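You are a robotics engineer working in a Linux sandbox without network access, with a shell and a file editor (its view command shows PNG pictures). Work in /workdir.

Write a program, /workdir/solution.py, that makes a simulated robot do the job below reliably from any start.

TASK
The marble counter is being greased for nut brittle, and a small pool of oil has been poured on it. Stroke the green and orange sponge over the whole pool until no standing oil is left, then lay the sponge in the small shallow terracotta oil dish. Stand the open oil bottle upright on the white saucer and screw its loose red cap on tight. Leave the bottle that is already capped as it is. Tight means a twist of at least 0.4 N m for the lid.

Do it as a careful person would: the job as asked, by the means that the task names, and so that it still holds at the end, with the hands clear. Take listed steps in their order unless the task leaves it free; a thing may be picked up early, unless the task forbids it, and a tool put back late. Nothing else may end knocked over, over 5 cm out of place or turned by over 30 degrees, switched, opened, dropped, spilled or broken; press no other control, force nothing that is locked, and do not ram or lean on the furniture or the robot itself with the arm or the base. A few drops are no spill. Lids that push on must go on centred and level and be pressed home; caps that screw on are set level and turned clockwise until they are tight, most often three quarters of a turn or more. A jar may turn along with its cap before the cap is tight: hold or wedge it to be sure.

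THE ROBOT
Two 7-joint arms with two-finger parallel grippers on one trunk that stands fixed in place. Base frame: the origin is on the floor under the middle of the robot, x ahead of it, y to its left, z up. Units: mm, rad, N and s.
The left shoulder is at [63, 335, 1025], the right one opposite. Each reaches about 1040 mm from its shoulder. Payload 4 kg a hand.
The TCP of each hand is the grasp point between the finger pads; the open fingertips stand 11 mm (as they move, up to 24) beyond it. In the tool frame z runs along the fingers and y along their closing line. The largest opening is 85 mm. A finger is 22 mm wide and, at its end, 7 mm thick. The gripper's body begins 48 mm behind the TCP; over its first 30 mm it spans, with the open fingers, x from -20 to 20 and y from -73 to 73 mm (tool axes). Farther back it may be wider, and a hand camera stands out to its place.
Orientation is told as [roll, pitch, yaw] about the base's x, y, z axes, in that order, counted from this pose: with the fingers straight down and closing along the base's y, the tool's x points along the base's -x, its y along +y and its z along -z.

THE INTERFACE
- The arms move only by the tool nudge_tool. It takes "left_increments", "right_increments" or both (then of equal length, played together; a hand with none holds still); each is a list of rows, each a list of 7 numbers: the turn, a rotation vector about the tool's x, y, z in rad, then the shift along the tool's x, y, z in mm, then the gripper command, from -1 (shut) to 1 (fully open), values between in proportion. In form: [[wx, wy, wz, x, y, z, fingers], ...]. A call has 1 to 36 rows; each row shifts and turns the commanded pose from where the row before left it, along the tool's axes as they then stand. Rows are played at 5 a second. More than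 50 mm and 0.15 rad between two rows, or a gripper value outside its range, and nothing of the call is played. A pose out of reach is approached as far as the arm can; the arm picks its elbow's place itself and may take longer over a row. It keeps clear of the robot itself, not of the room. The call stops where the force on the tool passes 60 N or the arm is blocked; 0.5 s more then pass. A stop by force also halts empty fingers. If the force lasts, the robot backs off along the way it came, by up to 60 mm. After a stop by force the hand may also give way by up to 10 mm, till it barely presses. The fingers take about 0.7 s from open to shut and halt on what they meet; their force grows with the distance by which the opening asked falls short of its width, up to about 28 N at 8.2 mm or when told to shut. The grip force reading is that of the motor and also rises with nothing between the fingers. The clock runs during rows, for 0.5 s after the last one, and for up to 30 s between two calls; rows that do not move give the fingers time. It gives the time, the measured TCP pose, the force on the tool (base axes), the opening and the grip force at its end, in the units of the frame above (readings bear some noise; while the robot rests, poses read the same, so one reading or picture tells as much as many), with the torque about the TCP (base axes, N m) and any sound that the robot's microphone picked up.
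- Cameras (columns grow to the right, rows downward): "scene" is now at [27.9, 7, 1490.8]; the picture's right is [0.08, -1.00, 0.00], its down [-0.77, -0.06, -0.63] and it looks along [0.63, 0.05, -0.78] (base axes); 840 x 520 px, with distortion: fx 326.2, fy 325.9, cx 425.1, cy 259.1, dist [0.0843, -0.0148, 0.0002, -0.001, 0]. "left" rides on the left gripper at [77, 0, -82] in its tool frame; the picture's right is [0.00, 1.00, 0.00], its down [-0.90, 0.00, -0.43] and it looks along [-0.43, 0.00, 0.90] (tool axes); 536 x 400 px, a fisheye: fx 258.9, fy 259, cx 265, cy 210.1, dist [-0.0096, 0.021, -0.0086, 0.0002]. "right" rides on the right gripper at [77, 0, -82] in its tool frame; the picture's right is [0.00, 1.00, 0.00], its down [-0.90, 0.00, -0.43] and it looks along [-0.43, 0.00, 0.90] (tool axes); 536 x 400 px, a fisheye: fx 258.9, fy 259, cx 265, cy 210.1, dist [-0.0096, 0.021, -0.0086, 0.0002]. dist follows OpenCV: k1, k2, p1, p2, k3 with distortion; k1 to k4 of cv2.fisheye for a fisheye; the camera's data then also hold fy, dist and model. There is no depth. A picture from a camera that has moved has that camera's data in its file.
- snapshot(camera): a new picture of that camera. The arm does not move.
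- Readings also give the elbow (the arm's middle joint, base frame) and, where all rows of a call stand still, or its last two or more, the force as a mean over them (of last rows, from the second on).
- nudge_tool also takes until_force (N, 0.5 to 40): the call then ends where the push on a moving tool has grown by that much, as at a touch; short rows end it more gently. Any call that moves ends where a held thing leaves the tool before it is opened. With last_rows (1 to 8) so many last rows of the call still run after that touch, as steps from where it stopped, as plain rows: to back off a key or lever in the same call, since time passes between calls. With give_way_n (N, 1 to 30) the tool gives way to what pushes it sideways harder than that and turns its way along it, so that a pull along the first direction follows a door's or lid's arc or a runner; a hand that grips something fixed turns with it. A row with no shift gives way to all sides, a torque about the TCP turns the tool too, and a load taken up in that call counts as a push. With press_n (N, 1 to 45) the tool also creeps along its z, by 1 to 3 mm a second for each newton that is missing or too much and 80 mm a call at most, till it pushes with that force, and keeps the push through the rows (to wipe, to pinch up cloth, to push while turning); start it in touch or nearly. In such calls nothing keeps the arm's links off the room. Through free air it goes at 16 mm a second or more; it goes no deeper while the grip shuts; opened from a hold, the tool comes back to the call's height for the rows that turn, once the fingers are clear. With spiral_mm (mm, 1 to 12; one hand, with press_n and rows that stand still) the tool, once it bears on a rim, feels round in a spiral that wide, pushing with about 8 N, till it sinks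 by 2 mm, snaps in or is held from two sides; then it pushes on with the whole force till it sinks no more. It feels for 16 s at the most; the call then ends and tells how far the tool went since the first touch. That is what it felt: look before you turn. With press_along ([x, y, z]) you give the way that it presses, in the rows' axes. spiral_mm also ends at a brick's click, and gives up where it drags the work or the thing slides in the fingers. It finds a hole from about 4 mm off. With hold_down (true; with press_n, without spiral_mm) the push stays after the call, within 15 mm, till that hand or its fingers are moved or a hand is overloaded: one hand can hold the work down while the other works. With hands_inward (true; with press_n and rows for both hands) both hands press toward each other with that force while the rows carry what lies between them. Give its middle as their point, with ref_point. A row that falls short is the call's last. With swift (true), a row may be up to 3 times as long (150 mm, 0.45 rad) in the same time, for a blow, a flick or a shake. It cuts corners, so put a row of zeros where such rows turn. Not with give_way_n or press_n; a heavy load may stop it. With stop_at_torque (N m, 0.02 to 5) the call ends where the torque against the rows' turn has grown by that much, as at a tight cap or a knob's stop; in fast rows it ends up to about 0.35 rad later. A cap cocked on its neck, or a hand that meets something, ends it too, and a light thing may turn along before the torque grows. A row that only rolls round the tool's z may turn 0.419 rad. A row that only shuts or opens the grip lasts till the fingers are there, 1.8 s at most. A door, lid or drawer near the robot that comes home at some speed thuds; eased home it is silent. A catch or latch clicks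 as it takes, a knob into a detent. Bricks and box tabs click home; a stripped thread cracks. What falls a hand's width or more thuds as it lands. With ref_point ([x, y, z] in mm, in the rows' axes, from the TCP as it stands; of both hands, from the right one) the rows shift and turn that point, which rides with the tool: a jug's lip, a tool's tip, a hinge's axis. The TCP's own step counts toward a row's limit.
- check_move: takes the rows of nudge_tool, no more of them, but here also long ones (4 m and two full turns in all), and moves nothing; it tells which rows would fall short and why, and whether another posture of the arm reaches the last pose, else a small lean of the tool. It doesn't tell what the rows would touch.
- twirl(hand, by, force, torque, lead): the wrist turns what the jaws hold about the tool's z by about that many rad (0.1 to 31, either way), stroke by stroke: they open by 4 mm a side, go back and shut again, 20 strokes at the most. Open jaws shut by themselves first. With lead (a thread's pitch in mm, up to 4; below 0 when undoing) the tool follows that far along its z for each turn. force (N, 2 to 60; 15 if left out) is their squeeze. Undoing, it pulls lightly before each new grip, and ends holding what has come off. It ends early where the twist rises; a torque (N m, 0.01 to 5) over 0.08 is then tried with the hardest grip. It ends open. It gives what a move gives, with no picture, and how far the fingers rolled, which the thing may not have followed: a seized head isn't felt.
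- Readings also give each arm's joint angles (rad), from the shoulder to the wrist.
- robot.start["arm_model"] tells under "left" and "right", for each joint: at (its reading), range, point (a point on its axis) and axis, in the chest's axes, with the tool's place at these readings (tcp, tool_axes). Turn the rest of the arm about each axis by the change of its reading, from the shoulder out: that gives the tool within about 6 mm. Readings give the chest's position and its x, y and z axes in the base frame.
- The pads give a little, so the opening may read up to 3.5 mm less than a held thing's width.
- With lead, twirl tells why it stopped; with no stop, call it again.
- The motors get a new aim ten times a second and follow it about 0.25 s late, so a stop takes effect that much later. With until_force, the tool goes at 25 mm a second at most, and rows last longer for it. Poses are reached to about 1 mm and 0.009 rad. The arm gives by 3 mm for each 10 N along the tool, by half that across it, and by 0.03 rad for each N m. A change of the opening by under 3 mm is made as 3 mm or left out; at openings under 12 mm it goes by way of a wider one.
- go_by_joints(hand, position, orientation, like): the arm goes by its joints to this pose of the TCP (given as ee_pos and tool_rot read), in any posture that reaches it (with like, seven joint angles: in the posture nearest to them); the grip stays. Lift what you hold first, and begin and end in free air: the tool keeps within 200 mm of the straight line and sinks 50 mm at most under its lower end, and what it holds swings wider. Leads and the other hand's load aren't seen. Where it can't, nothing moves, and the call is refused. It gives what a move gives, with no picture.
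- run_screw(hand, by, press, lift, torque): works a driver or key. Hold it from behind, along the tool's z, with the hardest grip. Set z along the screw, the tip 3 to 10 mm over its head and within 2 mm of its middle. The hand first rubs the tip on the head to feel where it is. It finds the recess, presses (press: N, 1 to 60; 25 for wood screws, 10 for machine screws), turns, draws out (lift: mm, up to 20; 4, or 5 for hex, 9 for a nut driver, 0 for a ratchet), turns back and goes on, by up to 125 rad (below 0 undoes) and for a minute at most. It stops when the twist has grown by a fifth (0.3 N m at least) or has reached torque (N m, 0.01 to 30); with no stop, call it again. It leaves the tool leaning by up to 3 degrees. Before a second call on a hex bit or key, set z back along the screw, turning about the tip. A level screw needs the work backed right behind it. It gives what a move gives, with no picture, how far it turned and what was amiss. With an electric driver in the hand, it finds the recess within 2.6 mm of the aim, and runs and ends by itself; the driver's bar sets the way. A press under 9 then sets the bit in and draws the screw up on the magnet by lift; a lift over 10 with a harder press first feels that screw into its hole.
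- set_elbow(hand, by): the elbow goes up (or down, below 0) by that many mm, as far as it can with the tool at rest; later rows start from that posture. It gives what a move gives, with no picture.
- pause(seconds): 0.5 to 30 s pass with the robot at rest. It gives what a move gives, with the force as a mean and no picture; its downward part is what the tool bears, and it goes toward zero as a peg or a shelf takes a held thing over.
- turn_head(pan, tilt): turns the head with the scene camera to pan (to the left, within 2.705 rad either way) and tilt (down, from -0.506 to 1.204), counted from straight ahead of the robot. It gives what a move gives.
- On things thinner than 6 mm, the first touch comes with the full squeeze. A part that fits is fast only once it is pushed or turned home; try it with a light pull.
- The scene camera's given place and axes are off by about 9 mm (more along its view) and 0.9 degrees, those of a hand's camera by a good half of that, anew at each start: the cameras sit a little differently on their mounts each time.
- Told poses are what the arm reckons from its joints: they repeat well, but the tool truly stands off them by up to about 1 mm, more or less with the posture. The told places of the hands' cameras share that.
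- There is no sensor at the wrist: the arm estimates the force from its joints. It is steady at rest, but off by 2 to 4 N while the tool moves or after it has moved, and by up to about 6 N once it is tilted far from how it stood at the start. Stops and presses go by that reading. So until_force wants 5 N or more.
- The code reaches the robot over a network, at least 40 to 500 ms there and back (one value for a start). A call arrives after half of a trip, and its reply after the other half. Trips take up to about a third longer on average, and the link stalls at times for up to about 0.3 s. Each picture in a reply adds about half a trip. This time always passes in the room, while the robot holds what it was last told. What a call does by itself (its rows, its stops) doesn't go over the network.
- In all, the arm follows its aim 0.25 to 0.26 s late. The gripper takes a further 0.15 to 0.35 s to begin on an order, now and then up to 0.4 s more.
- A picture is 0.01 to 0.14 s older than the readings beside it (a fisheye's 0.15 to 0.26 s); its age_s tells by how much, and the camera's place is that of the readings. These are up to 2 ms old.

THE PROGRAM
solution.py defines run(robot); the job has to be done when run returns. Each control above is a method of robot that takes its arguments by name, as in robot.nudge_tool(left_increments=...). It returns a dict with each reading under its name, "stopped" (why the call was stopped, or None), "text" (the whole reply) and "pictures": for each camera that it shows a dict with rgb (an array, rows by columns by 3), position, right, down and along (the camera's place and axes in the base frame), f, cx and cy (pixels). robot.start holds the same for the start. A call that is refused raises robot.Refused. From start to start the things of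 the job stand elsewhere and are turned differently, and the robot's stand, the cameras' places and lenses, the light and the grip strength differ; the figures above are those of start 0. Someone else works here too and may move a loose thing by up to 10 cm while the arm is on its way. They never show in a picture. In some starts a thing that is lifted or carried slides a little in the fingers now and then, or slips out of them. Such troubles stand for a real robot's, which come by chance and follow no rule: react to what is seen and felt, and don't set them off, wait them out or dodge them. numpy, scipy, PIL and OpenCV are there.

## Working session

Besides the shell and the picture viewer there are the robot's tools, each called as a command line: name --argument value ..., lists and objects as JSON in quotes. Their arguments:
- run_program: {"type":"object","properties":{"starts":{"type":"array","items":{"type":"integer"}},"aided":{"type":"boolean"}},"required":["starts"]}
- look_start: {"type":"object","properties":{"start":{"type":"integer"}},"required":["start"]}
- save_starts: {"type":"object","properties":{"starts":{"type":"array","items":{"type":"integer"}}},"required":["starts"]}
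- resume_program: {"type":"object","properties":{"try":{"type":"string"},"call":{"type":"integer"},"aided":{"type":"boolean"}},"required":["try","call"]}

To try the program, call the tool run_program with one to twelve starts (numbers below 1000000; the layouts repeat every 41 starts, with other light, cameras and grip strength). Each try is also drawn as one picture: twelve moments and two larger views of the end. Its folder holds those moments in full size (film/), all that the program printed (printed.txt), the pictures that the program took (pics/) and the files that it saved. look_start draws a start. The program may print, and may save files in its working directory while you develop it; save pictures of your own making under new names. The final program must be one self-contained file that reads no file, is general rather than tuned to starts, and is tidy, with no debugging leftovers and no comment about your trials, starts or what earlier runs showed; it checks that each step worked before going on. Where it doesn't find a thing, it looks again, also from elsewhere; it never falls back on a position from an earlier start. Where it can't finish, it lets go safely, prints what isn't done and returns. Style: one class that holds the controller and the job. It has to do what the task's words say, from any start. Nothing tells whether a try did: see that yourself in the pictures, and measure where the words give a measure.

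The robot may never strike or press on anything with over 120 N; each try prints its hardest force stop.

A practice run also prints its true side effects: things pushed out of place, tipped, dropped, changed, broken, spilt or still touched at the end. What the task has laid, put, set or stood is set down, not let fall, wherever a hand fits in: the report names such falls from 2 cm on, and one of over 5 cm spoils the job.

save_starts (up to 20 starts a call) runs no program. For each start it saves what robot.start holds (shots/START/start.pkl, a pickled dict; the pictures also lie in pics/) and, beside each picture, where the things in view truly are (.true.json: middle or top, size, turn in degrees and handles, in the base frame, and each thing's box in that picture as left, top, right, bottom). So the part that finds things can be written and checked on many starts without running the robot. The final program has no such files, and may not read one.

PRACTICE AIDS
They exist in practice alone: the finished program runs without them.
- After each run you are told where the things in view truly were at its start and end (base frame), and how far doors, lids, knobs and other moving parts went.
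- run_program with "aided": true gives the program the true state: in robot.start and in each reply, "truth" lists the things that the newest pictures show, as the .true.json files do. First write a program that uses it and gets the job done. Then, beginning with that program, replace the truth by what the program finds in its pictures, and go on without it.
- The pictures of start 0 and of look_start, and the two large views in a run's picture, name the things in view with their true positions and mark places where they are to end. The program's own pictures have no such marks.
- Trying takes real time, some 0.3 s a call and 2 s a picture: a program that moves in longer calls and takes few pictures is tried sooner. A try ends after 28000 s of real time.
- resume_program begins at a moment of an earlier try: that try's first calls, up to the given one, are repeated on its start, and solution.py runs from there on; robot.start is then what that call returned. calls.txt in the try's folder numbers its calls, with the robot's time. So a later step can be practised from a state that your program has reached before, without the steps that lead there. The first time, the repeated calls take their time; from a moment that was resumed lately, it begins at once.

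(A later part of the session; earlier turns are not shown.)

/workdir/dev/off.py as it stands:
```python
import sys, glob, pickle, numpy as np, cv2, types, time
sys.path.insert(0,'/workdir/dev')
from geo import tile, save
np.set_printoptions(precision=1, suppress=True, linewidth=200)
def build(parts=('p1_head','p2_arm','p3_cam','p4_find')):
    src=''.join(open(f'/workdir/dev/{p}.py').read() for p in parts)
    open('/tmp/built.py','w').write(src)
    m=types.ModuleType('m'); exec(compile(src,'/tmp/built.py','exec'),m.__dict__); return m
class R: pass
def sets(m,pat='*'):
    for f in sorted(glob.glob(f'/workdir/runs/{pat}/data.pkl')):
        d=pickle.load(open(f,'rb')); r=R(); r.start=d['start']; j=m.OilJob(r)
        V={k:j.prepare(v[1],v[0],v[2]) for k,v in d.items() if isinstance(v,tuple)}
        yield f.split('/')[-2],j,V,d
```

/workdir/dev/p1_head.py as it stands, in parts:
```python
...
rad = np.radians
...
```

```bash
cd /workdir/dev; cat p5_job.py
```

```text
    # ------------------------------------------------------------------ looking

    def viewpoint(self, hand, target, distance, heading, lean):
        """The free pose, nearest to a heading and a lean, from which a hand's camera looks at a point."""
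        headings, leans = np.meshgrid(heading + rad(np.arange(-180, 181, 10)), rad(np.arange(0, 71, 5)))
        poses = self.fan(target, 0, headings[0], leans[:, 0])
        poses[..., :3] -= self.axes(poses) @ ([77, 0, -82] + distance * np.array([-0.35, 0, 0.937]))
        pose, merit = self.best(poses, self.merit(hand, [poses]) - 20 * np.hypot(headings - heading, leans - lean))
        self.check(merit > 0, f"the {hand} hand has nowhere to look from")
        return pose

    def lookout(self, hand, ahead=70, aside=140, heading=20, lean=55):
        """A pose high over all things from which a hand's camera looks across the counter."""
        side = self.SIDE[hand]
        return np.array([*(self.middle + [ahead, 50 + side * aside]), 1230, -side * rad(heading), rad(lean)])

    def see(self, name, view, within=130):
        """Look for a thing about its last place. Returns how far it was from there, or None."""
        place = self.find(name, [view], self.at[name], within)
        if place is None:
            return None
        shift, self.at[name] = place[:2] - self.at[name][:2], place
        return shift

    def search(self, name):
        """Look for a thing with the head, then with the free hands from several sides.

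        It is looked for near its last place first, and then all over the counter.
        """
        free = [hand for hand in self.SIDE if not self.held[hand] and self.opening[hand] > 0]
        for hand in free:
            self.park(hand)
        everywhere, views = (self.middle + [100, -50], 370), []
        region = (self.at[name], 140) if name in self.at else everywhere
        lookouts = [(-130, 60, 20, 40), (70, 140, 20, 55), (-20, 250, 60, 50), (120, 20, -10, 60)]
        for lookout, camera in [(None, "scene")] + [(lookout, hand) for lookout in lookouts for hand in free]:
            if lookout:
                self.travel(camera, self.lookout(camera, *lookout))
            views.append(self.picture(camera))
            if lookout:
                self.park(camera)
            place = self.find(name, views[-1:], *region)
            if place is None and len(views) > 2:
                place = self.find(name, views[-2:], *everywhere)
            if place is not None:
                self.at[name] = place
                return
        self.check(False, f"the {name} is nowhere to be seen")

    def survey(self):
        """Find all things, and the errors of the cameras' mounts."""
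        for hand in self.SIDE:
            self.move(hand, self.home(hand), step=45)
            self.rest.setdefault(hand, dict(self.state))
        self.call("turn_head", pan=0.0, tilt=0.75)
        scene = self.picture("scene")
        low, tall = ("pool", "sponge", "dish", "saucer", "cap"), ("bottle", "capped bottle", "mortar")
        self.note(low, [scene], self.middle, 350)
        rough = dict(self.at)
        if rough:
            self.middle = np.mean([place[:2] for place in rough.values()], axis=0)
        far = []
        for hand in self.SIDE:
            self.move(hand, self.lookout(hand), step=45)
            far.append(self.picture(hand))
            self.move(hand, self.home(hand), step=45)
        self.note(tall, far, self.middle + [280, 30], 260)
        for name in low + tall:
            if name not in self.at:
                self.search(name)
        near = []
        for hand in self.SIDE:
            near += self.study_counter(hand)
            self.park(hand)
        self.note(low, near, None, 70)
        self.note(tall, far, None, 40)
        self.align_head(scene, rough)

    def note(self, names, views, middle, within):
        """Keep the places of those things that show, each near a point or near its last place."""
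        for name in names:
            place = self.find(name, views, self.at[name] if middle is None else middle, within)
            if place is not None:
                self.at[name] = place
        if "mortar" in names and "mortar" in self.at:
            pestle = self.find_pestle(views)
            if pestle is not None:
                self.at["pestle"] = pestle

    def study_counter(self, hand):
        """Calibrate a hand's camera on the bare marble about the pool. Returns the pictures taken."""
        pool, saucer, side = self.at["pool"], self.at["saucer"], self.SIDE[hand]
        middle = 0.6 * pool + 0.4 * self.middle

        def bare(grid):
            near = [np.linalg.norm(grid - spot, axis=-1) < 85 for spot in np.linspace(pool, self.middle + [60, 0], 5)]
            return np.any(near, axis=0) & (np.linalg.norm(grid - saucer, axis=-1) > self.SAUCER_RADIUS + 25)

        views = []
        for distance, heading, lean in ((330, 15, 32), (260, 75, 0), (260, -45, 0), (200, 15, 10),
                                        (220, 50, 20), (220, -25, 20), (180, 20, 0)):
            self.travel(hand, self.viewpoint(hand, (*middle, self.COUNTER), distance, -side * rad(heading), rad(lean)))
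            views.append(self.picture(hand))
            if len(views) > 3 and self.calibrate(views, middle, bare):
                break
        return views

    def align_head(self, scene, rough):
        """Find the head camera's error of mount from where it and the hands' cameras saw the things."""
        heights = {"pool": 0, "sponge": self.SPONGE[2] - 2, "dish": self.DISH_HEIGHT,
                   "saucer": self.SAUCER_HEIGHT - 3, "cap": self.CAP_HEIGHT / 2}
        seen, true = (np.array([[*places[name][:2], self.COUNTER + heights[name]] for name in rough]).reshape(-1, 3)
                      for places in (rough, self.at))
        pixels = self.project(scene, seen)
        self.mount["scene"] = least_squares(
            lambda mount: np.r_[(self.project(scene, true, mount) - pixels).ravel(), mount / [15, 15, 25, 6, 6, 6]],
            np.zeros(6), loss="soft_l1").x

    # ------------------------------------------------------------------ taking and putting down

    def grips(self, name, place, floor, leans, headings=rad(np.arange(-170, 171, 10))):
        """Poses, by lean and heading, of a hand that holds a thing which stands at a place."""
        poses = self.fan((*place[:2], floor), self.GRIP_DEPTH[name], headings, leans)
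        poses[..., 2] += self.grip_height(name, poses[..., 4])
        return poses

    def grip_height(self, name, lean):
        """How high over its foot a thing is held. On the low cap the fingertips' corners have to stay clear."""
        return self.GRIP_HEIGHT[name] + (11 * np.sin(lean) if name == "cap" else 0)

    def way_in(self, poses):
        return [self.backed(poses, distance) for distance in (0, 25, 50, 75, 100)]

    def plan_sponge(self):
        """The hand and the pose for the sponge, with a lean that also serves for the pool and the dish."""
        leans, plans = rad(np.arange(0, 41, 5)), []
        yaw = (self.at["sponge"][2] + np.pi / 2) % np.pi - np.pi / 2
        grasps = self.grips("sponge", self.at["sponge"], self.floor.get("sponge", self.COUNTER), leans,
                            yaw + np.pi * np.arange(-1, 2))
        for hand in self.SIDE:
            merits = self.merit(hand, self.way_in(grasps) + [self.raised(grasps, 50)], ignore=["sponge"], opening=self.OPEN)
            for name in ("pool", "dish"):
                poses = self.grips("sponge", self.at[name], self.COUNTER + self.DISH_HEIGHT, leans)
                later = self.merit(hand, self.way_in(poses) + [self.raised(poses, 50)], ignore=["sponge", "dish"])
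                merits = merits + np.sort(later)[:, -4:-3] - 100
            plans.append((hand, *self.best(grasps, merits - 30 * grasps[..., 4] - 3 * np.abs(grasps[..., 3]))))
        return max(plans, key=lambda plan: plan[2])

    def plan_bottle(self):
        """The hand and the pose for the bottle's neck from which there is the best way to the saucer."""
        leans, plans = rad(np.arange(42, 88, 3)), []
        grasps = self.grips("bottle", self.at["bottle"], self.floor.get("bottle", self.COUNTER), leans,
                            rad(np.arange(-120, 121, 5)))
        for hand in self.SIDE:
            ends = [self.over_saucer(hand, lean) for lean in leans]
            merits = self.merit(hand, self.way_in(grasps) + [self.raised(grasps, 35)], ignore=["bottle"],
                                opening=self.READY["bottle"])
            merits = merits + [[merit - 100] for _, merit in ends] - 8 * np.abs(grasps[..., 4] - rad(66))
            for _ in range(2):
                grasp, merit = self.best(grasps, merits)
                end = ends[np.abs(leans - grasp[4]).argmin()][0]
                cost = self.route(hand, self.raised(grasp, 18), self.raised(end, 45), "bottle")[1] if merit > 0 else self.BLOCKED
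                plans.append((hand, grasp, merit - cost / 200))
                merits[np.abs(grasps[..., 3] - grasp[3]) < rad(25)] = -100
        return max(plans, key=lambda plan: plan[2])

    def over_saucer(self, hand, lean):
        """The pose in which a hand stands the bottle on the saucer, and its merit."""
        poses = self.grips("bottle", self.at["saucer"], self.COUNTER + self.SAUCER_FLOOR, [lean])
        merits = self.merit(hand, self.way_in(poses) + [self.raised(poses, 40)], ignore=["bottle"], opening=self.READY["bottle"])
        return self.best(poses, merits - 3 * np.abs(poses[..., 3] + self.SIDE[hand] * rad(80)))

    def plan_cap(self, hand):
        """The pose for the cap, with as little lean as serves for it and for the bottle's neck."""
        leans = rad(np.arange(0, 37, 3))
        grasps = self.grips("cap", self.at["cap"], self.floor.get("cap", self.COUNTER), leans)
        merits = self.merit(hand, self.way_in(grasps) + [self.raised(grasps, 50)], ignore=["cap"], opening=self.READY["cap"])
        merits = merits + [[self.over_neck(hand, [lean], self.STROKE / 2)[1] - 100] for lean in leans]
        return (hand, *self.best(grasps, merits - 60 * grasps[..., 4] - 3 * np.abs(grasps[..., 3])))

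    def over_neck(self, hand, leans, stroke):
        """The pose in which a hand has the cap on the bottle at the start of a stroke, and its merit."""
        poses = self.grips("cap", self.at["bottle"], self.floor["bottle"] + self.BOTTLE_HEIGHT - 10, leans)
        stages = [self.raised(self.turned(poses, angle), up) for angle in np.linspace(0, stroke, 4) for up in (0, 40)]
        merits = self.merit(hand, stages, ignore=["bottle", "cap"], opening=self.READY["cap"])
        bearing = np.arctan2(*(self.at["bottle"] - self.shoulder[hand][:2])[::-1])
        return self.best(poses, merits - 6 * np.abs(poses[..., 3] - stroke / 2 - bearing) - 40 * poses[..., 4])

    def plan_turn(self, hand):
        """The pose in which a hand grips the cap on the bottle for a full stroke."""
        return (hand, *self.over_neck(hand, rad(np.arange(0, 25, 3)), self.STROKE))

    def turned(self, poses, angle):
        """Poses turned clockwise about the axis of the cap in the hand, and lowered with its thread."""
        on_axis = self.backed(poses, -self.GRIP_DEPTH["cap"]) - [0, 0, self.PITCH * angle / (2 * np.pi), angle, 0]
        return self.backed(on_axis, self.GRIP_DEPTH["cap"])

    def plan_hold(self, hand):
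        """The pose in which a hand holds the bottle's body from its own side."""
        headings = -self.SIDE[hand] * rad(np.arange(30, 141, 10))
        poses = self.fan((*self.at["bottle"], self.floor["bottle"] + 66), 0, headings, rad([80]))
        merits = self.merit(hand, self.way_in(poses), ignore=["bottle", "saucer"], opening=self.OPEN)
        return (hand, *self.best(poses, merits - 15 * np.abs(np.abs(poses[..., 3]) - rad(85))))

    def post(self, hand, name, height, distance):
        """Put a hand on its own side of a thing, to watch it while the other hand works there."""
        target = (*self.at[name][:2], self.floor.get(name, self.COUNTER) + height)
        self.travel(hand, self.viewpoint(hand, target, distance, -self.SIDE[hand] * rad(85), rad(60)))

    def approach(self, name, plan, opening, watcher=None):
        """Bring a hand's open fingers round a thing, watching it on the way. Returns the hand."""
        for _ in range(5):
            hand, grasp, merit = plan()
            self.check(merit > 0, f"the {name} can't be reached")
            if self.opening[self.other(hand)] > 0:
                self.park(self.other(hand))
            self.grip(hand, opening)
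            hover = self.backed(grasp, 100)
            self.travel(hand, hover)
            if watcher:
                self.post(watcher, name, self.RING_HEIGHT, 240)
            for distance in (45, 0):
                before = self.at[name]
                shift = self.see(name, self.picture(watcher or hand))
                twist = (self.at[name][2:] - before[2:] + np.pi / 2) % np.pi - np.pi / 2
                if shift is None or np.linalg.norm(shift) > 10 or np.abs(twist).sum() > 0.2:
                    break
                grasp = grasp + [*shift, 0, twist.sum(), 0]
                self.move(hand, self.backed(grasp, distance + 6 * (distance == 0)), step=14)
            else:
                self.move(hand, grasp, step=6)
                return hand
            self.move(hand, hover, step=20)
            if shift is None:
                self.search(name)
        self.check(False, f"the {name} doesn't stay in its place")

    def take(self, name, plan):
        """Grip a thing and lift it a little. Returns the hand."""
        hand = self.approach(name, plan, self.READY[name])
        self.grip(hand, self.SHUT[name])
        self.held[hand], self.taken_from = name, self.pose(hand)
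        self.move(hand, self.raised(self.pose(hand), 18), step=6)
        self.check_hold(hand)
        return hand

    def check_hold(self, hand, view=None):
        self.check(self.holds(hand, view), f"the {self.held[hand]} isn't in the {hand} hand")

    def holds(self, hand, view=None):
        """Whether a hand still has its load. The soft sponge doesn't tell on the opening, so it is looked for."""
        if self.held[hand] == "sponge":
            return self.ahead(hand, view or self.picture(hand)) > -35
        return 20 < self.width(hand) < 36

    def ahead(self, hand, view):
        """How far the middle of the held sponge or cap shows ahead of the grip, going by its front edge."""
        name = self.held[hand]
        grip = self.backed(self.pose(hand), -self.GRIP_DEPTH[name])
        if name == "sponge":
            edge, height, wide, colours = self.SPONGE[0] / 2 + 3, 8, 12, ("green", "soaked")
        else:
            edge, height, wide, colours = self.CAP_RADIUS - 1.5, -self.grip_height(name, grip[4]), 3, ("red",)
        line, way = np.arange(-10, 85, 0.5), np.array([np.cos(grip[3]), np.sin(grip[3]), 0])
        points = grip[:3] + [0, 0, height] + line[:, None, None] * way
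        tint = self.sample(view, points + np.linspace(-wide, wide, 9)[:, None] * self.axes(grip)[:, 1])[0]
        on = np.any([self.colour(tint, colour) for colour in colours], axis=0).mean(1) > 0.5
        return line[np.argmin(np.r_[on[:-1], False])] - edge

    def put_down(self, hand, pose, above=12, below=12):
        """Lower what a hand holds till it touches. Returns whether it did so near the pose's height."""
        touched = self.move(hand, self.raised(pose, -below), step=2.5, until_force=5)
        return touched and self.pose(hand)[2] < pose[2] + above

    def let_go(self, hand, distance=100):
        """Open the fingers and draw them back."""
        name, self.held[hand] = self.held[hand], None
        self.grip(hand, self.READY.get(name, self.OPEN))
        self.move(hand, self.backed(self.pose(hand), distance), step=12)

    def holder_of(self, name):
        return next((hand for hand, held in self.held.items() if held == name), None)

    # ------------------------------------------------------------------ the steps of the job

    def watch(self, hand, name):
        """Hold the sponge aside and take a picture of a thing's place past it."""
        now = self.pose(hand)
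        poses = self.fan((*self.at[name], self.COUNTER), 0, rad(np.arange(-170, 171, 10)), [now[4]])
        poses[..., :3] -= self.axes(poses) @ [77, 0, 0]
        poses = self.backed(poses, (self.COUNTER + 95 - poses[0, 0, 2]) / np.cos(now[4]))
        merits = self.merit(hand, [poses], load="sponge") - 0.15 * np.linalg.norm(poses[..., :2] - self.middle, axis=-1)
        pose, merit = self.best(poses, merits - 3 * np.abs(poses[..., 3] - now[3]))
        self.check(merit > 0, f"there is no room to look at the {name}")
        self.travel(hand, pose)
        view = self.picture(hand)
        self.check_hold(hand, view)
        return view

    def standing_oil(self, hand):
        """The spots about the pool's place that show oil."""
        grid = self.grid(self.at["pool"], 60, 1.0)
        tint, seen = self.layer(self.watch(hand, "pool"), grid, self.COUNTER)
        oil = seen & self.colour(tint, "oil film") & (np.linalg.norm(grid - self.at["pool"], axis=-1) < 55)
        return grid[cv2.morphologyEx(np.uint8(oil), cv2.MORPH_OPEN, np.ones((2, 2))) > 0]

    def wipe_pool(self):
        hand = self.holder_of("sponge") or self.take("sponge", self.plan_sponge)
        middle = self.at["pool"]
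        for press in (2.5, 3.5, 4.5, 4.5):
            path = self.strokes(hand, middle)
            self.travel(hand, self.raised(path[0], 35))
            self.settle(hand, self.raised(path[0], 10))
            self.move(hand, *self.raised(path, -press), self.raised(path[-1], 35), step=12)
            oil = self.standing_oil(hand)
            if len(oil) < 12:
                return
            middle = oil.mean(0)
        self.check(False, "oil is still standing")

    def strokes(self, hand, middle):
        """Poses for strokes to and fro over a spot, shortened where other things are near."""
        lanes = np.array([(-45, -20), (45, -20), (45, 20), (-45, 20), (-45, 0), (45, 0)])
        poses = self.grips("sponge", middle, self.COUNTER, [self.pose(hand)[4]])[0]
        way = np.exp(1j * poses[:, 3]) * (lanes @ [1, 1j])[:, None] * np.linspace(0.2, 1, 9)[:, None, None]
        paths = poses + np.stack([way.real, way.imag] + [0 * way.real] * 3, -1)
        free = np.cumprod((self.room(hand, paths, load="sponge") > 7) & (self.reach(hand, paths) > 0), axis=0).sum(0)
        choice = (free.sum(0) + 3 * free.min(0) - np.abs(poses[:, 3] - self.pose(hand)[3])).argmax()
        self.check(free[:, choice].min() > 0, "there is no room to wipe")
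        return paths[free[:, choice] - 1, np.arange(len(lanes)), choice]

    def lay_sponge(self):
        hand = self.holder_of("sponge") or self.take("sponge", self.plan_sponge)
        for _ in range(4):
            shift = self.see("dish", self.watch(hand, "dish"))
            if shift is None:
                self.search("dish")
            elif np.linalg.norm(shift) < 15:
                break
        poses = self.grips("sponge", self.at["dish"], self.COUNTER + self.DISH_HEIGHT, [self.pose(hand)[4]])
        merits = self.merit(hand, self.way_in(poses) + [self.raised(poses, 25)], ignore=["dish"], opening=self.OPEN)
        pose, merit = self.best(poses, merits - 5 * np.abs(poses[..., 3] - self.pose(hand)[3]))
        self.check(merit > 0, "the dish can't be reached")
        self.travel(hand, self.raised(pose, 22))
        view = self.picture(hand)
        self.check_hold(hand, view)
        pose[:2] -= self.ahead(hand, view) * np.array([np.cos(pose[3]), np.sin(pose[3])])
        self.settle(hand, self.raised(pose, 16))
        self.check(self.put_down(hand, pose), "the dish isn't under the sponge")
        self.let_go(hand)
        self.at["sponge"], self.floor["sponge"] = np.r_[self.at["dish"], pose[3]], self.COUNTER + 20
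        self.picture(hand)

    def stand_bottle(self):
        hand = self.take("bottle", self.plan_bottle)
        watcher = self.other(hand)
        for _ in range(5):
            pose, merit = self.over_saucer(hand, self.taken_from[4])
            self.check(merit > 0, "the saucer can't be reached")
            self.travel(hand, self.raised(pose, 45))
            self.check_hold(hand)
            self.post(watcher, "saucer", 0, 310)
            shift = self.see("saucer", self.picture(watcher))
            if shift is not None and np.linalg.norm(shift) < 12:
                break
            self.park(watcher)
            if shift is None:
                self.search("saucer")
        else:
            self.check(False, "the saucer doesn't stay in its place")
        pose[:2] += shift / 2
        self.settle(hand, self.raised(pose, 26), 1.5)
        self.check(self.put_down(hand, pose, above=22), "the saucer isn't under the bottle")
        self.let_go(hand)
        self.at["bottle"], self.floor["bottle"] = self.at["saucer"], self.COUNTER + self.SAUCER_FLOOR
        self.check_bottle(hand)

    def check_bottle(self, hand):
        """See that the bottle's top is over the saucer's middle, and take both hands away."""
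        if self.see("bottle", self.picture(hand)) is None:
            self.search("bottle")
        self.check(np.linalg.norm(self.at["bottle"] - self.at["saucer"]) < 18, "the bottle isn't upright on the saucer")
        self.park(hand)
        self.park(self.other(hand))

    def feel(self, hand):
        """The twist between the cap and the bottle, as both hands feel it, and the pull on the bottle's holder."""
        self.call("pause", seconds=0.6)
        holder = self.other(hand)
        twist = (self.state[hand + "_torque"][2] - self.state[holder + "_torque"][2]) / 2
        return np.array([twist, self.state[holder + "_ft_force"][2]])

    def hold_bottle(self):
        """Grip the bottle's body with one hand. Returns the other hand, which is left for the cap."""
        def merit(hand):
            for_cap = self.plan_turn(hand) if self.capped else self.plan_cap(hand)
            return for_cap[2] + self.plan_hold(self.other(hand))[2]

        hand = max(self.SIDE, key=merit)
        holder = self.approach("bottle", lambda: self.plan_hold(self.other(hand)), self.OPEN, hand)
        self.check(60 < self.grip(holder, 0) < 72, "the bottle isn't in the hand that is to hold it")
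        return hand

    def set_cap(self, hand):
        """Fetch the cap, set it level on the neck and start its thread."""
        self.take("cap", lambda: self.plan_cap(hand))
        pose = self.over_neck(hand, self.taken_from[4:], self.STROKE / 2)[0]
        way = np.array([np.cos(pose[3]), np.sin(pose[3])])
        self.travel(hand, pose + [*(-38 * way), 32, 0, 0])
        self.check_hold(hand)
        view = self.picture(hand)
        shift = self.see("bottle", view, 20)
        self.check(shift is not None, "the bottle's neck doesn't show")
        # A slide along the fingers is the more a level one the more they lean.
        slide = self.ahead(hand, view).clip(-12, 12)
        pose[:2] += shift - (slide - slide.clip(-1.5, 1.5)) * pose[4] / rad(38) * way
        self.move(hand, self.raised(pose, 25), self.raised(pose, 14), step=10)
        self.settle(hand, self.raised(pose, 14), 0.5)
        self.check(self.put_down(hand, pose, below=18), "the neck isn't under the cap")
        still, down = [[0, 0, 0, 0, 0, 0, -1]] * 8, (-self.axes(pose)[2]).tolist()
        self.call("nudge_tool", **{hand + "_increments": still}, press_n=8, press_along=down)
        self.stroke(hand, self.STROKE / 2)
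        self.check_hold(hand)
        rest, seat = self.feel(hand), self.pose(hand)
        self.move(hand, self.raised(seat, 6), step=2)
        pull = (self.feel(hand) - rest)[1]
        self.move(hand, seat, step=3)
        self.check(pull > 2, "the cap hasn't taken the thread")
        self.held[hand], self.capped = None, True
        del self.at["cap"]

    def stroke(self, hand, angle):
        """Turn the cap clockwise by up to an angle. Returns whether it has come tight."""
        rest, first = self.feel(hand), self.pose(hand)
        arc = [self.turned(first, part) for part in np.linspace(0, angle, 7)[1:]]
        if not self.move(hand, *arc, turn=0.075, stop_at_torque=0.35):
            return False
        for _ in range(7):
            self.move(hand, self.turned(self.pose(hand), 0.08), turn=0.041)
            twist = (self.feel(hand) - rest)[0]
            if twist > self.TIGHT:
                break
        return twist > 0.8 * self.TIGHT

    def screw(self, hand):
        """Take new grips on the cap and turn it till both hands feel that it is tight."""
        _, begin, merit = self.plan_turn(hand)
        self.check(merit > 0, "there is no room to turn the cap")
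        depth, begin = self.GRIP_DEPTH["cap"], self.raised(begin, -1.5)
        for _ in range(7):
            self.grip(hand, 46)
            on_axis = np.linspace(self.backed(self.pose(hand), -depth), self.backed(begin, -depth), 4)
            self.move(hand, *self.backed(on_axis[1:], depth), turn=0.14)
            self.settle(hand, begin)
            self.check(26 < self.grip(hand, 0) < 36, "the cap isn't between the fingers")
            if self.stroke(hand, self.STROKE):
                return
        self.check(False, "the cap doesn't get tight")

    def cap_bottle(self):
        hand = self.hold_bottle()
        if self.capped:
            self.approach("bottle", lambda: self.plan_turn(hand), self.READY["cap"])
        else:
            self.set_cap(hand)
        self.screw(hand)
        self.grip(hand, self.READY["cap"])
        self.move(hand, self.raised(self.pose(hand), 45), step=12)
        self.let_go(self.other(hand))
        self.check_bottle(hand)

    def recover(self):
        """Set down what is still held where it was taken, and take both hands away."""
        hands = sorted(self.SIDE, key=lambda hand: -self.pose(hand)[2])
        for hand in hands:
            name = self.held[hand]
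            if name and self.holds(hand):
                self.move(hand, self.raised(self.pose(hand), 10), step=6)
                self.travel(hand, self.raised(self.taken_from, 20))
                self.put_down(hand, self.taken_from, below=18)
            elif name:
                self.at[name], self.floor[name] = np.r_[self.pose(hand)[:2], self.at[name][2:]], self.COUNTER
            if not self.is_home(hand):
                self.let_go(hand)
        for hand in hands:
            self.park(hand)

    def run(self):
        steps = {
            "finding the things": self.survey,
            "wiping up the pool": self.wipe_pool,
            "laying the sponge in the dish": self.lay_sponge,
            "standing the bottle on the saucer": self.stand_bottle,
            "screwing the cap on": self.cap_bottle,
        }
        for index, (title, step) in enumerate(steps.items()):
            for _ in range(4):
                try:
                    step()
                    break
                except (RuntimeError, self.robot.Refused) as trouble:
                    print(f"While {title}: {trouble}.")
                    self.recover()
            else:
                print("Not done:", ", ".join(list(steps)[index:]))
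                return
        print("The job is done.")


def run(robot):
    OilJob(robot).run()
```

```bash
cd /workdir/dev; cat dbg.py mock.py mk.sh t.sh
```

```text
# ---- dev logging only
np.set_printoptions(precision=1, suppress=True, linewidth=220)
_N = {'sponge': 'polishing pad', 'dish': 'board oil dish', 'saucer': 'saucer', 'cap': 'lid', 'bottle': 'oil bottle', 'capped bottle': 'vinegar bottle', 'mortar': 'stone mortar'}


class Abort(Exception):
    pass


class Dbg(OilJob):
    searches = 0
    troubles = 0

    def search(self, name):
        self.searches += 1; self.log('SEARCH', name)
        if self.searches > 3: raise Abort('searches')
        return super().search(name)

    def recover(self):
        self.troubles += 1
        if self.troubles > 2 or self.state['time'] > 330: raise Abort('troubles')
        return super().recover()

    n = 0
    T = {}
    rel = None

    def log(self, *a):
        print(f"[{self.n} t{self.state['time']:.0f}]", *a)

    def call(self, name, **k):
        r = super().call(name, **k)
        self.n += 1
        if self.state['time'] > 400: raise Abort('time')
        for t in r.get('truth') or []:
            key = t['name']
            if key == 'lid':
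                v = self.T.get('vinegar bottle')
                if t['centre'][2] > 1100 and (v is None or np.hypot(t['centre'][0] - v['centre'][0], t['centre'][1] - v['centre'][1]) < 25): key = 'vlid'
            old = self.T.get(key)
            if old and key in _N.values() and key not in [_N.get(h) for h in self.held.values()] and np.linalg.norm(np.subtract(old['centre'], t['centre'])) > 4:
                self.log('   TRUTH', key, old['centre'], '->', t['centre'], 'tilt', t.get('tilt'), 'held', list(self.held.values()))
            self.T[key] = t
            for h, nm in self.held.items():
                if nm and _N[nm] == key:
                    rel = np.r_[self.tool(h)[1].T @ (np.array(t['centre']) - self.tool(h)[0]), t.get('tilt') or 0]
                    if self.rel is None or np.abs(rel - self.rel).max() > 2.5: self.log('   INHAND', nm, rel, 'at', t['centre']); self.rel = rel
        if name in ('set_elbow', 'go_by_joints'): self.log('   ' + name, k['hand'], k.get('by'))
        if r.get('stopped') and 'as much as was asked' not in r['stopped']: self.log('   stopped:', r['stopped'][:150].replace('stopped in ', ''), [self.state[h + '_ft_force'] for h in self.SIDE if h + '_increments' in k])
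        if 'sound' in r.get('text', '') or 'heard' in r.get('text', ''): self.log('   SOUND', [l for l in r['text'].split('\n') if 'sound' in l or 'heard' in l])
        return r

    def find(self, name, views, middle, within):
        p = super().find(name, views, middle, within)
        t = self.T.get(_N.get(name))
        self.log('find', name, [v['camera'][0] for v in views] if len(views) < 3 else len(views), p, 'err', None if p is None or t is None else p[:2] - t['centre'][:2], 'score', np.round(self.dbg, 2).tolist() if self.dbg.dtype != np.float32 else [round(float(x), 2) for x in self.dbg])
        return p

    def calibrate(self, views, *a):
        ok = super().calibrate(views, *a); self.log('calib', views[0]['camera'], ok, self.mount[views[0]['camera']]); return ok

    def align_head(self, *a):
        super().align_head(*a); self.log('head', self.mount['scene'], 'pestle', self.at.get('pestle'))

    def approach(self, name, plan, *a):
        def p():
            r = plan(); self.log('plan', name, r[0], r[1][:3], np.degrees(r[1][3:]), round(r[2])); return r
        return super().approach(name, p, *a)

    def grip(self, hand, o):
        w = super().grip(hand, o)
        if o < 45: self.log('grip', hand, o, '->', w, 'F', self.state[hand + '_grip_force'], self.pose(hand)[:3])
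        return w

    def ahead(self, hand, v):
        a = super().ahead(hand, v)
        if self.held[hand] == 'cap' or abs(a) > 4: self.log('ahead', self.held[hand], a)
        return a

    def park(self, hand):
        try: super().park(hand)
        finally:
            e = np.subtract(self.state[hand + '_elbow'], self.rest[hand][hand + '_elbow'])
            if np.linalg.norm(e) > 60: self.log('   parked', hand, e, self.state[hand + '_joint angles'])

    def move(self, hand, *p, **k):
        try: return super().move(hand, *p, **k)
        finally:
            e = self.state[hand + '_elbow'] - self.shoulder[hand] - self.arm(hand, self.pose(hand))[1]; err = self.pose(hand) - p[-1]; q = self.state[hand + '_joint angles']
            if e[2] < -25 or q[5] < 0.2 or (np.linalg.norm(err[:3]) > 6 and 'until_force' not in k): self.log('   ARM', hand, self.pose(hand)[:3], np.degrees(self.pose(hand)[3:]), 'err', err[:3], 'elbow', e, q)

    def standing_oil(self, hand):
        o = super().standing_oil(hand); self.log('oil cells', len(o)); return o

    def picture(self, c):
        v = super().picture(c)
        if 'cap' in self.held.values() or self.capped: self.log('   lid', self.T.get('lid', {}).get('centre'), 'vlid', self.T.get('vlid', {}).get('centre'), 'bottle', self.T.get('oil bottle', {}).get('centre'), self.T.get('oil bottle', {}).get('tilt'), 'pose', self.pose(c)[:3] if c != 'scene' else '')
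        return v

    def feel(self, hand):
        t = super().feel(hand); o = self.other(hand); self.log('feel %.2f (%.2f %.2f) pull %.1f (%.1f)' % (t[0], self.state[hand + '_torque'][2], -self.state[o + '_torque'][2], t[1], self.state[hand + '_ft_force'][2]), self.pose(hand)[:3], 'hd %.2f' % self.pose(hand)[3]); return t

    def put_down(self, hand, pose, **k):
        r = super().put_down(hand, pose, **k); self.log('put_down', self.held[hand], r, self.pose(hand)[:3] - pose[:3]); return r


def run(robot):
    import traceback
    try:
        Dbg(robot).run()
    except Exception:
        traceback.print_exc(file=__import__('sys').stdout)
    print(' ' * 3000)
import sys; sys.path.insert(0,'/workdir/dev')
from off import *
import geo, json
from scipy.spatial.transform import Rotation
m=build(('p1_head','p2_arm','p3_cam','p4_find','p5_job'))
def things(i):
    T={}
    for c in ['scene','left','right']:
        for t in json.load(open(f'/workdir/shots/{i}/pics/000_{c}.true.json'))['things']:
            T.setdefault(t['name'] if t['name']!='lid' else ('lid' if t['centre'][2]<1000 else 'vlid'),t)
    return T
def layout(i):
    T=things(i); c=lambda n:np.array(T[n]['centre'][:2],float)
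    ref=[(n,o) for n,o in(('stone mortar',(925,-15)),('vinegar bottle',(837,136)),('lid',(720,-50)),('hob front left knob',(490,260))) if n in T][0]
    off=np.round((c(ref[0])-ref[1])/50)*50
    at={'pool':off+[448,111],'cap':off+[720,-50],'capped bottle':off+[837,136],'mortar':off+[925,-15],'pestle':np.r_[off+[947,-101],-1.32]}
    for k,n in(('dish','board oil dish'),('saucer','saucer'),('bottle','oil bottle')):
        if n not in T: return None
        at[k]=c(n)
    if 'polishing pad' not in T: return None
    q=np.array(T['polishing pad']['corners'])[:,:2]; e=sorted([q[1]-q[0],q[2]-q[1]],key=np.linalg.norm)[1]
    at['sponge']=np.r_[c('polishing pad'),np.arctan2(e[1],e[0])]
    return at
class Mock(m.OilJob):
    def __init__(s,i,at):
        r=R(); r.start=geo.load(i); r.Refused=KeyError; super().__init__(r); s.at=dict(at); s.P={h:s.home(h) for h in s.SIDE}
        s.middle=np.mean([at[k][:2] for k in('pool','sponge','dish','saucer','cap')],0); s.log=[]; s.n=0
    def pose(s,h): return s.P[h].copy()
    def width(s,h): return s.opening[h] or (30 if s.held[h] else 67)
    def grip(s,h,o): s.opening[h]=o; return s.width(h)
    def move(s,h,*ps,step=0,turn=0,**o):
        for p in ps:
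            r=s.reach(h,np.linspace(s.P[h],p,10)).min()
            if r<-6: s.log.append(f'!reach {h} {r:.0f} {p}')
            s.P[h]=np.array(p,float)
        if 'until_force' in o: s.P[h][2]+=12 if s.held[h]!='cap' else 18
        return bool(o)
    def call(s,*a,**k): pass
    def picture(s,c): pass
    def find(s,name,*a): return s.at[name]
    def holds(s,h,v=None): return True
    def park(s,h): s.is_home(h) or s.travel(h,s.home(h))
    def stroke(s,*a): pass
    def feel(s,h): s.n+=5; return np.array([s.n,s.n])
    def ahead(s,h,v): return np.float64(0)
    def calibrate(s,*a): return True
    def standing_oil(s,h): s.watch(h,'pool'); return []
    def screw(s,h,*a):
        p,mm=s.over_neck(h,np.radians(np.arange(0,25,3)),s.STROKE); s.log.append(f'screw {np.degrees(p[3]):.0f}/{np.degrees(p[4]):.0f} m{mm:.0f}'); s.P[h]=p
    def travel(s,h,g):
        a=s.pose(h); v,c=s.route(h,a,g,s.held[h]); pts=np.concatenate([np.linspace(p,q,40) for p,q in zip([a,*v],[*v,g])]); room=s.room(h,pts,load=s.held[h])
        if s.held[h]=='bottle' or room.min()<10 or c>1e5: s.log.append(f'[{s.held[h]} room{room.min():.0f} up{pts[:,2].max()-a[2]:.0f} c{c:.0f}]')
        s.check(c<1e5,f'no way {h} {a} {g}'); s.move(h,*v,g)
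    def approach(s,name,plan,*o):
        p=plan(); s.log.append(f'{name}:{p[0][0]} {np.degrees(p[1][3]):.0f}/{np.degrees(p[1][4]):.0f} m{p[2]:.0f}'); return super().approach(name,lambda:p,*o)
def one(a):
    i,seed=a; at=layout(i)
    if at is None: return f'{i} incomplete'
    tag=''
    if seed:
        rg=np.random.default_rng(seed*100+i); k=['sponge','dish','saucer','cap','bottle'][(i+seed)%5]
        rad={'pool':35,'sponge':54,'dish':52,'saucer':68,'cap':16,'bottle':34,'capped bottle':34,'mortar':63}; off=at['cap']-[720,-50]
        for _ in range(500):
            a=rg.uniform(0,6.28); p=at[k][:2]+rg.uniform(50,100)*np.array([np.cos(a),np.sin(a)]); q=p-off
            if all(np.linalg.norm(p-at[n][:2])>rad[n]+rad[k]+8 for n in rad if n!=k) and 335+rad[k]*.7<q[0]<1045-rad[k] and -110+rad[k]*.7<q[1]<215-rad[k]: at[k]=np.r_[p,at[k][2:]+0.4]; tag=f' moved {k} to {p}'; break
    j=Mock(i,at); t=time.time()
    try:
        if not seed:
            for h in j.SIDE: j.study_counter(h); j.park(h)
        for st in(j.wipe_pool,j.lay_sponge,j.stand_bottle,j.cap_bottle): st()
    except RuntimeError as e: j.log.append('FAIL '+str(e))
    return f'{i}{tag} b{at["bottle"]} {time.time()-t:.0f}s '+' '.join(j.log)
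if __name__=='__main__':
    from multiprocessing import Pool
    seed=int(sys.argv[1]); ids=[int(x) for x in sys.argv[2:]] or range(30)
    for o in Pool(2).imap(one,[(i,seed) for i in ids]): print(o,flush=True)
cd /workdir/dev; cat p1_head.py p2_arm.py p3_cam.py p4_find.py p5_job.py $1 > ../solution.py; python3 -m py_compile ../solution.py && wc -l ../solution.py
#!/bin/bash
# t.sh RUNDIR [from-line] [width]
sed -e 's/, / /g' -e 's/ *$//' -e 's/  */ /g' -e 's/the force on the tool changed by as much as was asked.*\[\[/touch [[/' -e 's/the torque grew by.*\[\[/torque [[/' /workdir/runs/$1/printed.txt | sed '/^Traceback/,$ {/Error\|Abort/!d}' | tail -n +${2:-21} | grep -v "grip .* 85.0 -> 85\|^$" | cut -c1-${3:-170}
```

```bash
cd /workdir/dev; export OMP_NUM_THREADS=1; nproc; time python3 mock.py 0 3 7 16 24 26 27 1 2
```

```text
1
3 b[774. -17.] 8s sponge:r 31/10 m226 [sponge room8 up27 c348] bottle:r 5/66 m184 [bottle room26 up114 c1180] bottle:r 90/80 m143 cap:l -30/30 m133 screw -10/18 m119
7 b[794. -82.] 10s sponge:r 74/30 m205 bottle:r 0/66 m184 [bottle room25 up138 c1177] bottle:l -90/80 m119 cap:r 10/12 m160 screw 80/0 m128
16 b[696.  -9.] 8s sponge:r -12/10 m229 bottle:r -30/66 m184 [bottle room25 up132 c1170] bottle:r 100/80 m141 cap:l -30/15 m146 screw -10/12 m123
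24 b[779. -26.] 10s sponge:r 25/20 m223 bottle:r 5/66 m184 [bottle room23 up126 c1163] bottle:l -90/80 m119 cap:r 10/15 m157 screw 80/0 m128
26 b[702. -58.] 12s sponge:r 69/5 m229 bottle:r -35/66 m184 [bottle room24 up123 c1168] bottle:l -100/80 m114 cap:r 0/3 m179 screw 130/0 m130
27 b[748. -90.] 10s sponge:r 109/20 m208 bottle:r -5/66 m184 [bottle room23 up142 c1268] bottle:l -90/80 m117 cap:r 0/6 m170 screw 80/0 m128
1 b[830.  12.] 11s sponge:l -100/10 m217 bottle:l -30/51 m157 [bottle room21 up66 c1640] bottle:l -140/80 m119 cap:r 0/0 m186 screw 90/0 m134
2 b[896. 114.] 10s sponge:l -90/5 m226 [sponge room10 up38 c655] bottle:l -35/54 m150 [bottle room17 up79 c1842] bottle:r 100/80 m141 cap:l -30/15 m153 screw 0/6 m126
real	0m40.064s
user	1m7.789s
sys	0m9.441s
```

View /workdir/start0/pics/000_scene.png

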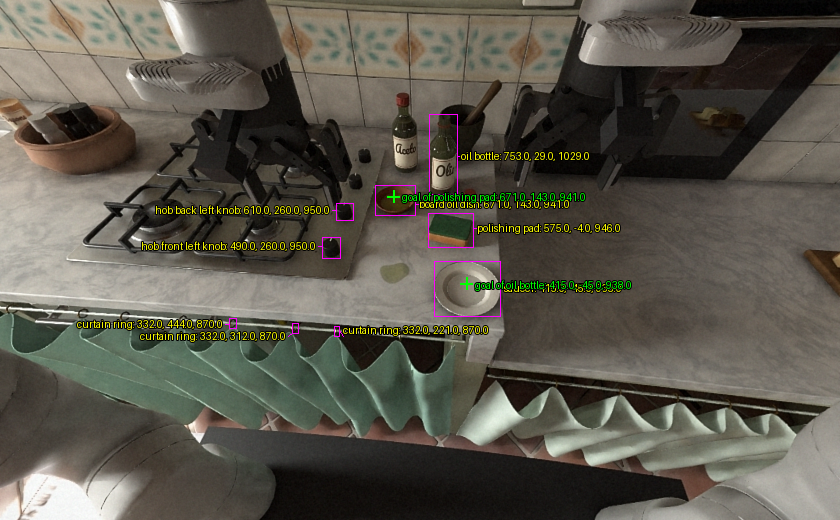

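```bash
cd /workdir/dev; export OMP_NUM_THREADS=1; python3 - <<'E'
s=open('p5_job.py').read()
old="""            merits = merits + [[merit - 100] for _, merit in ends] - 8 * np.abs(grasps[..., 4] - rad(66))
"""
new="""            merits = merits + [[merit - 100] for _, merit in ends] - 8 * np.abs(grasps[..., 4] - rad(66))
            merits -= 6 * np.abs(grasps[..., 3] - [[end[3]] for end, _ in ends])
"""
assert old in s
s=s.replace(old,new).replace("plans.append((hand, grasp, merit - cost / 200))","plans.append((hand, grasp, merit - min(cost, 4000) / 70 - self.BLOCKED * (cost >= self.BLOCKED)))")
open('p5_job.py','w').write(s)
E
time python3 mock.py 0 | cut -c1-220
```

```text
0 b[753.  29.] 10s sponge:l -101/15 m209 bottle:l -60/66 m181 [bottle room27 up32 c455] bottle:r 90/80 m144 cap:l -20/18 m140 screw 0/9 m123
1 b[830.  12.] 11s sponge:l -100/10 m217 bottle:l -30/51 m136 [bottle room21 up66 c1640] bottle:l -140/80 m119 cap:r 0/0 m186 screw 90/0 m134
2 b[896. 114.] 10s sponge:l -90/5 m226 [sponge room10 up38 c655] bottle:l -35/54 m127 [bottle room17 up79 c1842] bottle:r 100/80 m141 cap:l -30/15 m153 screw 0/6 m126
3 b[774. -17.] 9s sponge:r 31/10 m226 [sponge room8 up27 c348] bottle:r 70/66 m181 [bottle room26 up32 c524] bottle:r 90/80 m143 cap:l -30/30 m133 screw -10/18 m119
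4 b[938.  53.] 9s sponge:r 74/5 m229 bottle:l -35/72 m120 [bottle room12 up67 c1800] bottle:l -100/80 m115 cap:r 0/6 m172 screw 130/0 m129
5 b[862.  49.] 12s sponge:r 6/5 m228 bottle:l -20/54 m134 [bottle room12 up71 c1826] bottle:l -100/80 m115 cap:r 0/0 m182 screw 130/0 m129
6 b[743. 110.] 9s sponge:r 19/20 m220 [sponge room10 up28 c282] bottle:r 75/69 m182 [bottle room25 up32 c479] bottle:r 90/80 m144 cap:l -20/18 m140 screw 0/9 m123
7 b[794. -82.] 10s sponge:r 74/30 m205 bottle:r 65/66 m181 [bottle room25 up32 c503] bottle:l -90/80 m119 cap:r 10/12 m160 screw 80/0 m128
8 b[805. -50.] 10s sponge:r 102/25 m216 bottle:r 65/66 m176 [bottle room18 up32 c860] bottle:l -90/80 m118 cap:r 70/12 m126 screw 80/0 m128
9 b[912. 132.] 8s sponge:r 38/15 m224 bottle:l -5/57 m136 [bottle room12 up66 c1670] bottle:l -130/80 m117 cap:r 10/9 m172 screw 100/0 m133
10 b[739. 123.] 10s sponge:r 2/15 m202 bottle:r 70/66 m182 [bottle room25 up32 c514] bottle:r 90/80 m144 cap:l -30/30 m133 screw 0/24 m110
11 b[685. -20.] 12s sponge:l 7/0 m216 bottle:r 90/66 m182 [bottle room27 up32 c487] bottle:l -110/80 m118 cap:r 0/3 m180 screw 120/0 m131
12 b[929. 108.] 9s sponge:l -87/15 m223 bottle:l -30/63 m130 [bottle room12 up78 c1900] bottle:r 100/80 m141 cap:l -30/15 m154 screw -30/6 m128
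13 b[960.  60.] 9s sponge:r 50/25 m219 bottle:l -30/69 m122 [bottle room12 up64 c1781] bottle:r 90/80 m144 cap:l -30/18 m145 screw -10/15 m120
14 b[746. -76.] 9s sponge:l -65/10 m226 bottle:r 75/60 m179 [bottle room23 up32 c641] bottle:l -130/80 m117 cap:r 10/9 m173 screw 100/0 m133
15 b[880.  56.] 12s sponge:r -90/5 m223 bottle:l -10/57 m135 [bottle room12 up63 c1724] bottle:l -100/80 m115 cap:r 0/0 m182 screw 130/0 m129
16 b[696.  -9.] 10s sponge:r -12/10 m229 bottle:r 80/66 m182 [bottle room23 up32 c540] bottle:r 100/80 m141 cap:l -30/15 m146 screw -10/12 m123
17 b[ 811. -111.] 11s sponge:r 47/25 m219 bottle:r 65/69 m181 [bottle room24 up32 c500] bottle:l -80/80 m119 cap:r 10/15 m153 screw 80/3 m127
18 b[876. 123.] 12s sponge:l 16/0 m234 bottle:l 0/54 m144 [bottle room12 up75 c1814] bottle:l -130/80 m117 cap:r 0/3 m183 screw 100/0 m133
19 b[934.  64.] 10s sponge:r 29/20 m223 bottle:l -35/72 m128 [bottle room12 up81 c1778] bottle:l -130/80 m115 cap:r 0/6 m175 screw 100/0 m132
20 b[743.  29.] 9s sponge:l -109/10 m206 bottle:r 80/69 m179 [bottle room24 up32 c622] bottle:r 100/80 m141 cap:l -30/15 m154 screw 0/6 m126
21 b[665.  27.] 9s sponge:l -42/0 m233 bottle:l -80/66 m184 [bottle room23 up32 c425] bottle:r 100/80 m141 cap:l -30/15 m154 screw -30/9 m127
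22 b[859.  74.] 11s sponge:r 69/15 m216 bottle:l -15/51 m128 [bottle room12 up70 c1805] bottle:l -100/80 m119 cap:r 0/3 m179 screw 130/0 m130
23 b[ 747. -121.] 12s sponge:r -3/10 m228 bottle:r 75/66 m182 [bottle room25 up32 c548] bottle:l -100/80 m116 cap:r 0/6 m172 screw 130/0 m129
24 b[779. -26.] 10s sponge:r 25/20 m223 bottle:r 70/66 m182 [bottle room25 up32 c513] bottle:l -90/80 m119 cap:r 10/15 m157 screw 80/0 m128
25 b[711. -52.] 10s sponge:l -87/0 m229 bottle:r 80/63 m179 [bottle room16 up32 c605] bottle:l -120/80 m118 cap:r 0/3 m182 screw 110/0 m132
26 b[702. -58.] 12s sponge:r 69/5 m229 bottle:r 85/66 m180 [bottle room24 up32 c654] bottle:l -100/80 m114 cap:r 0/3 m179 screw 130/0 m130
27 b[748. -90.] 10s sponge:r 109/20 m208 bottle:r 75/66 m182 [bottle room25 up32 c490] bottle:l -90/80 m117 cap:r 0/6 m170 screw 80/0 m128
28 b[795. -74.] 10s sponge:l -39/15 m222 bottle:r 65/66 m180 [bottle room23 up32 c570] bottle:r 90/80 m144 cap:l -20/18 m140 screw 0/6 m124
29 b[897.  60.] 9s sponge:l -1/10 m228 bottle:l -35/54 m125 [bottle room19 up77 c1844] bottle:r 100/80 m141 cap:l -30/15 m146 screw -30/9 m125
real	2m34.295s
user	4m21.885s
sys	0m37.272s
```

```bash
cd /workdir; cat dev/off.py; ls runs | tail -20; ls runs/016_start1 runs/016_start1/pics | head -80; grep -n "polishing" runs/016_start*/printed.txt | head -20
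```

```text
import sys, glob, pickle, numpy as np, cv2, types, time
sys.path.insert(0,'/workdir/dev')
from geo import tile, save
np.set_printoptions(precision=1, suppress=True, linewidth=200)
def build(parts=('p1_head','p2_arm','p3_cam','p4_find')):
    src=''.join(open(f'/workdir/dev/{p}.py').read() for p in parts)
    open('/tmp/built.py','w').write(src)
    m=types.ModuleType('m'); exec(compile(src,'/tmp/built.py','exec'),m.__dict__); return m
class R: pass
def sets(m,pat='*'):
    for f in sorted(glob.glob(f'/workdir/runs/{pat}/data.pkl')):
        d=pickle.load(open(f,'rb')); r=R(); r.start=d['start']; j=m.OilJob(r)
        V={k:j.prepare(v[1],v[0],v[2]) for k,v in d.items() if isinstance(v,tuple)}
        yield f.split('/')[-2],j,V,d
009_start13
010_start13
011_start13
012_start0
012_start1
012_start17
012_start6
012_start8
012_start9
013_start0
014_start0
015_start0
015_start1
016_start1
016_start2
016_start3
016_start4
016_start5
016_start6
017_start5
runs/016_start1:
calls.txt
film
film.png
pics
printed.txt
solution.py

runs/016_start1/pics:
000_left.json
000_left.png
000_right.json
000_right.png
000_scene.json
000_scene.png
006_scene.json
006_scene.png
009_left.json
009_left.png
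014_right.json
014_right.png
019_left.json
019_left.png
023_left.json
023_left.png
027_left.json
027_left.png
031_left.json
031_left.png
036_right.json
036_right.png
040_right.json
040_right.png
044_right.json
044_right.png
047_right.json
047_right.png
054_left.json
054_left.png
057_left.json
057_left.png
064_left.json
064_left.png
074_left.json
074_left.png
076_left.json
076_left.png
085_left.json
085_left.png
087_left.json
087_left.png
091_left.json
091_left.png
093_left.json
093_left.png
096_left.json
096_left.png
099_left.json
099_left.png
107_left.json
107_left.png
112_left.json
112_left.png
115_left.json
115_left.png
126_right.json
126_right.png
134_left.json
134_left.png
142_right.json
142_right.png
145_right.json
145_right.png
153_right.json
153_right.png
156_right.json
156_right.png
164_right.json
164_right.png
185_right.json
runs/016_start3/printed.txt:36:[73 t149]    TRUTH polishing pad [571.0, 58.0, 964.0] -> [571.0, 57.0, 968.0] tilt None held [None, None]
```

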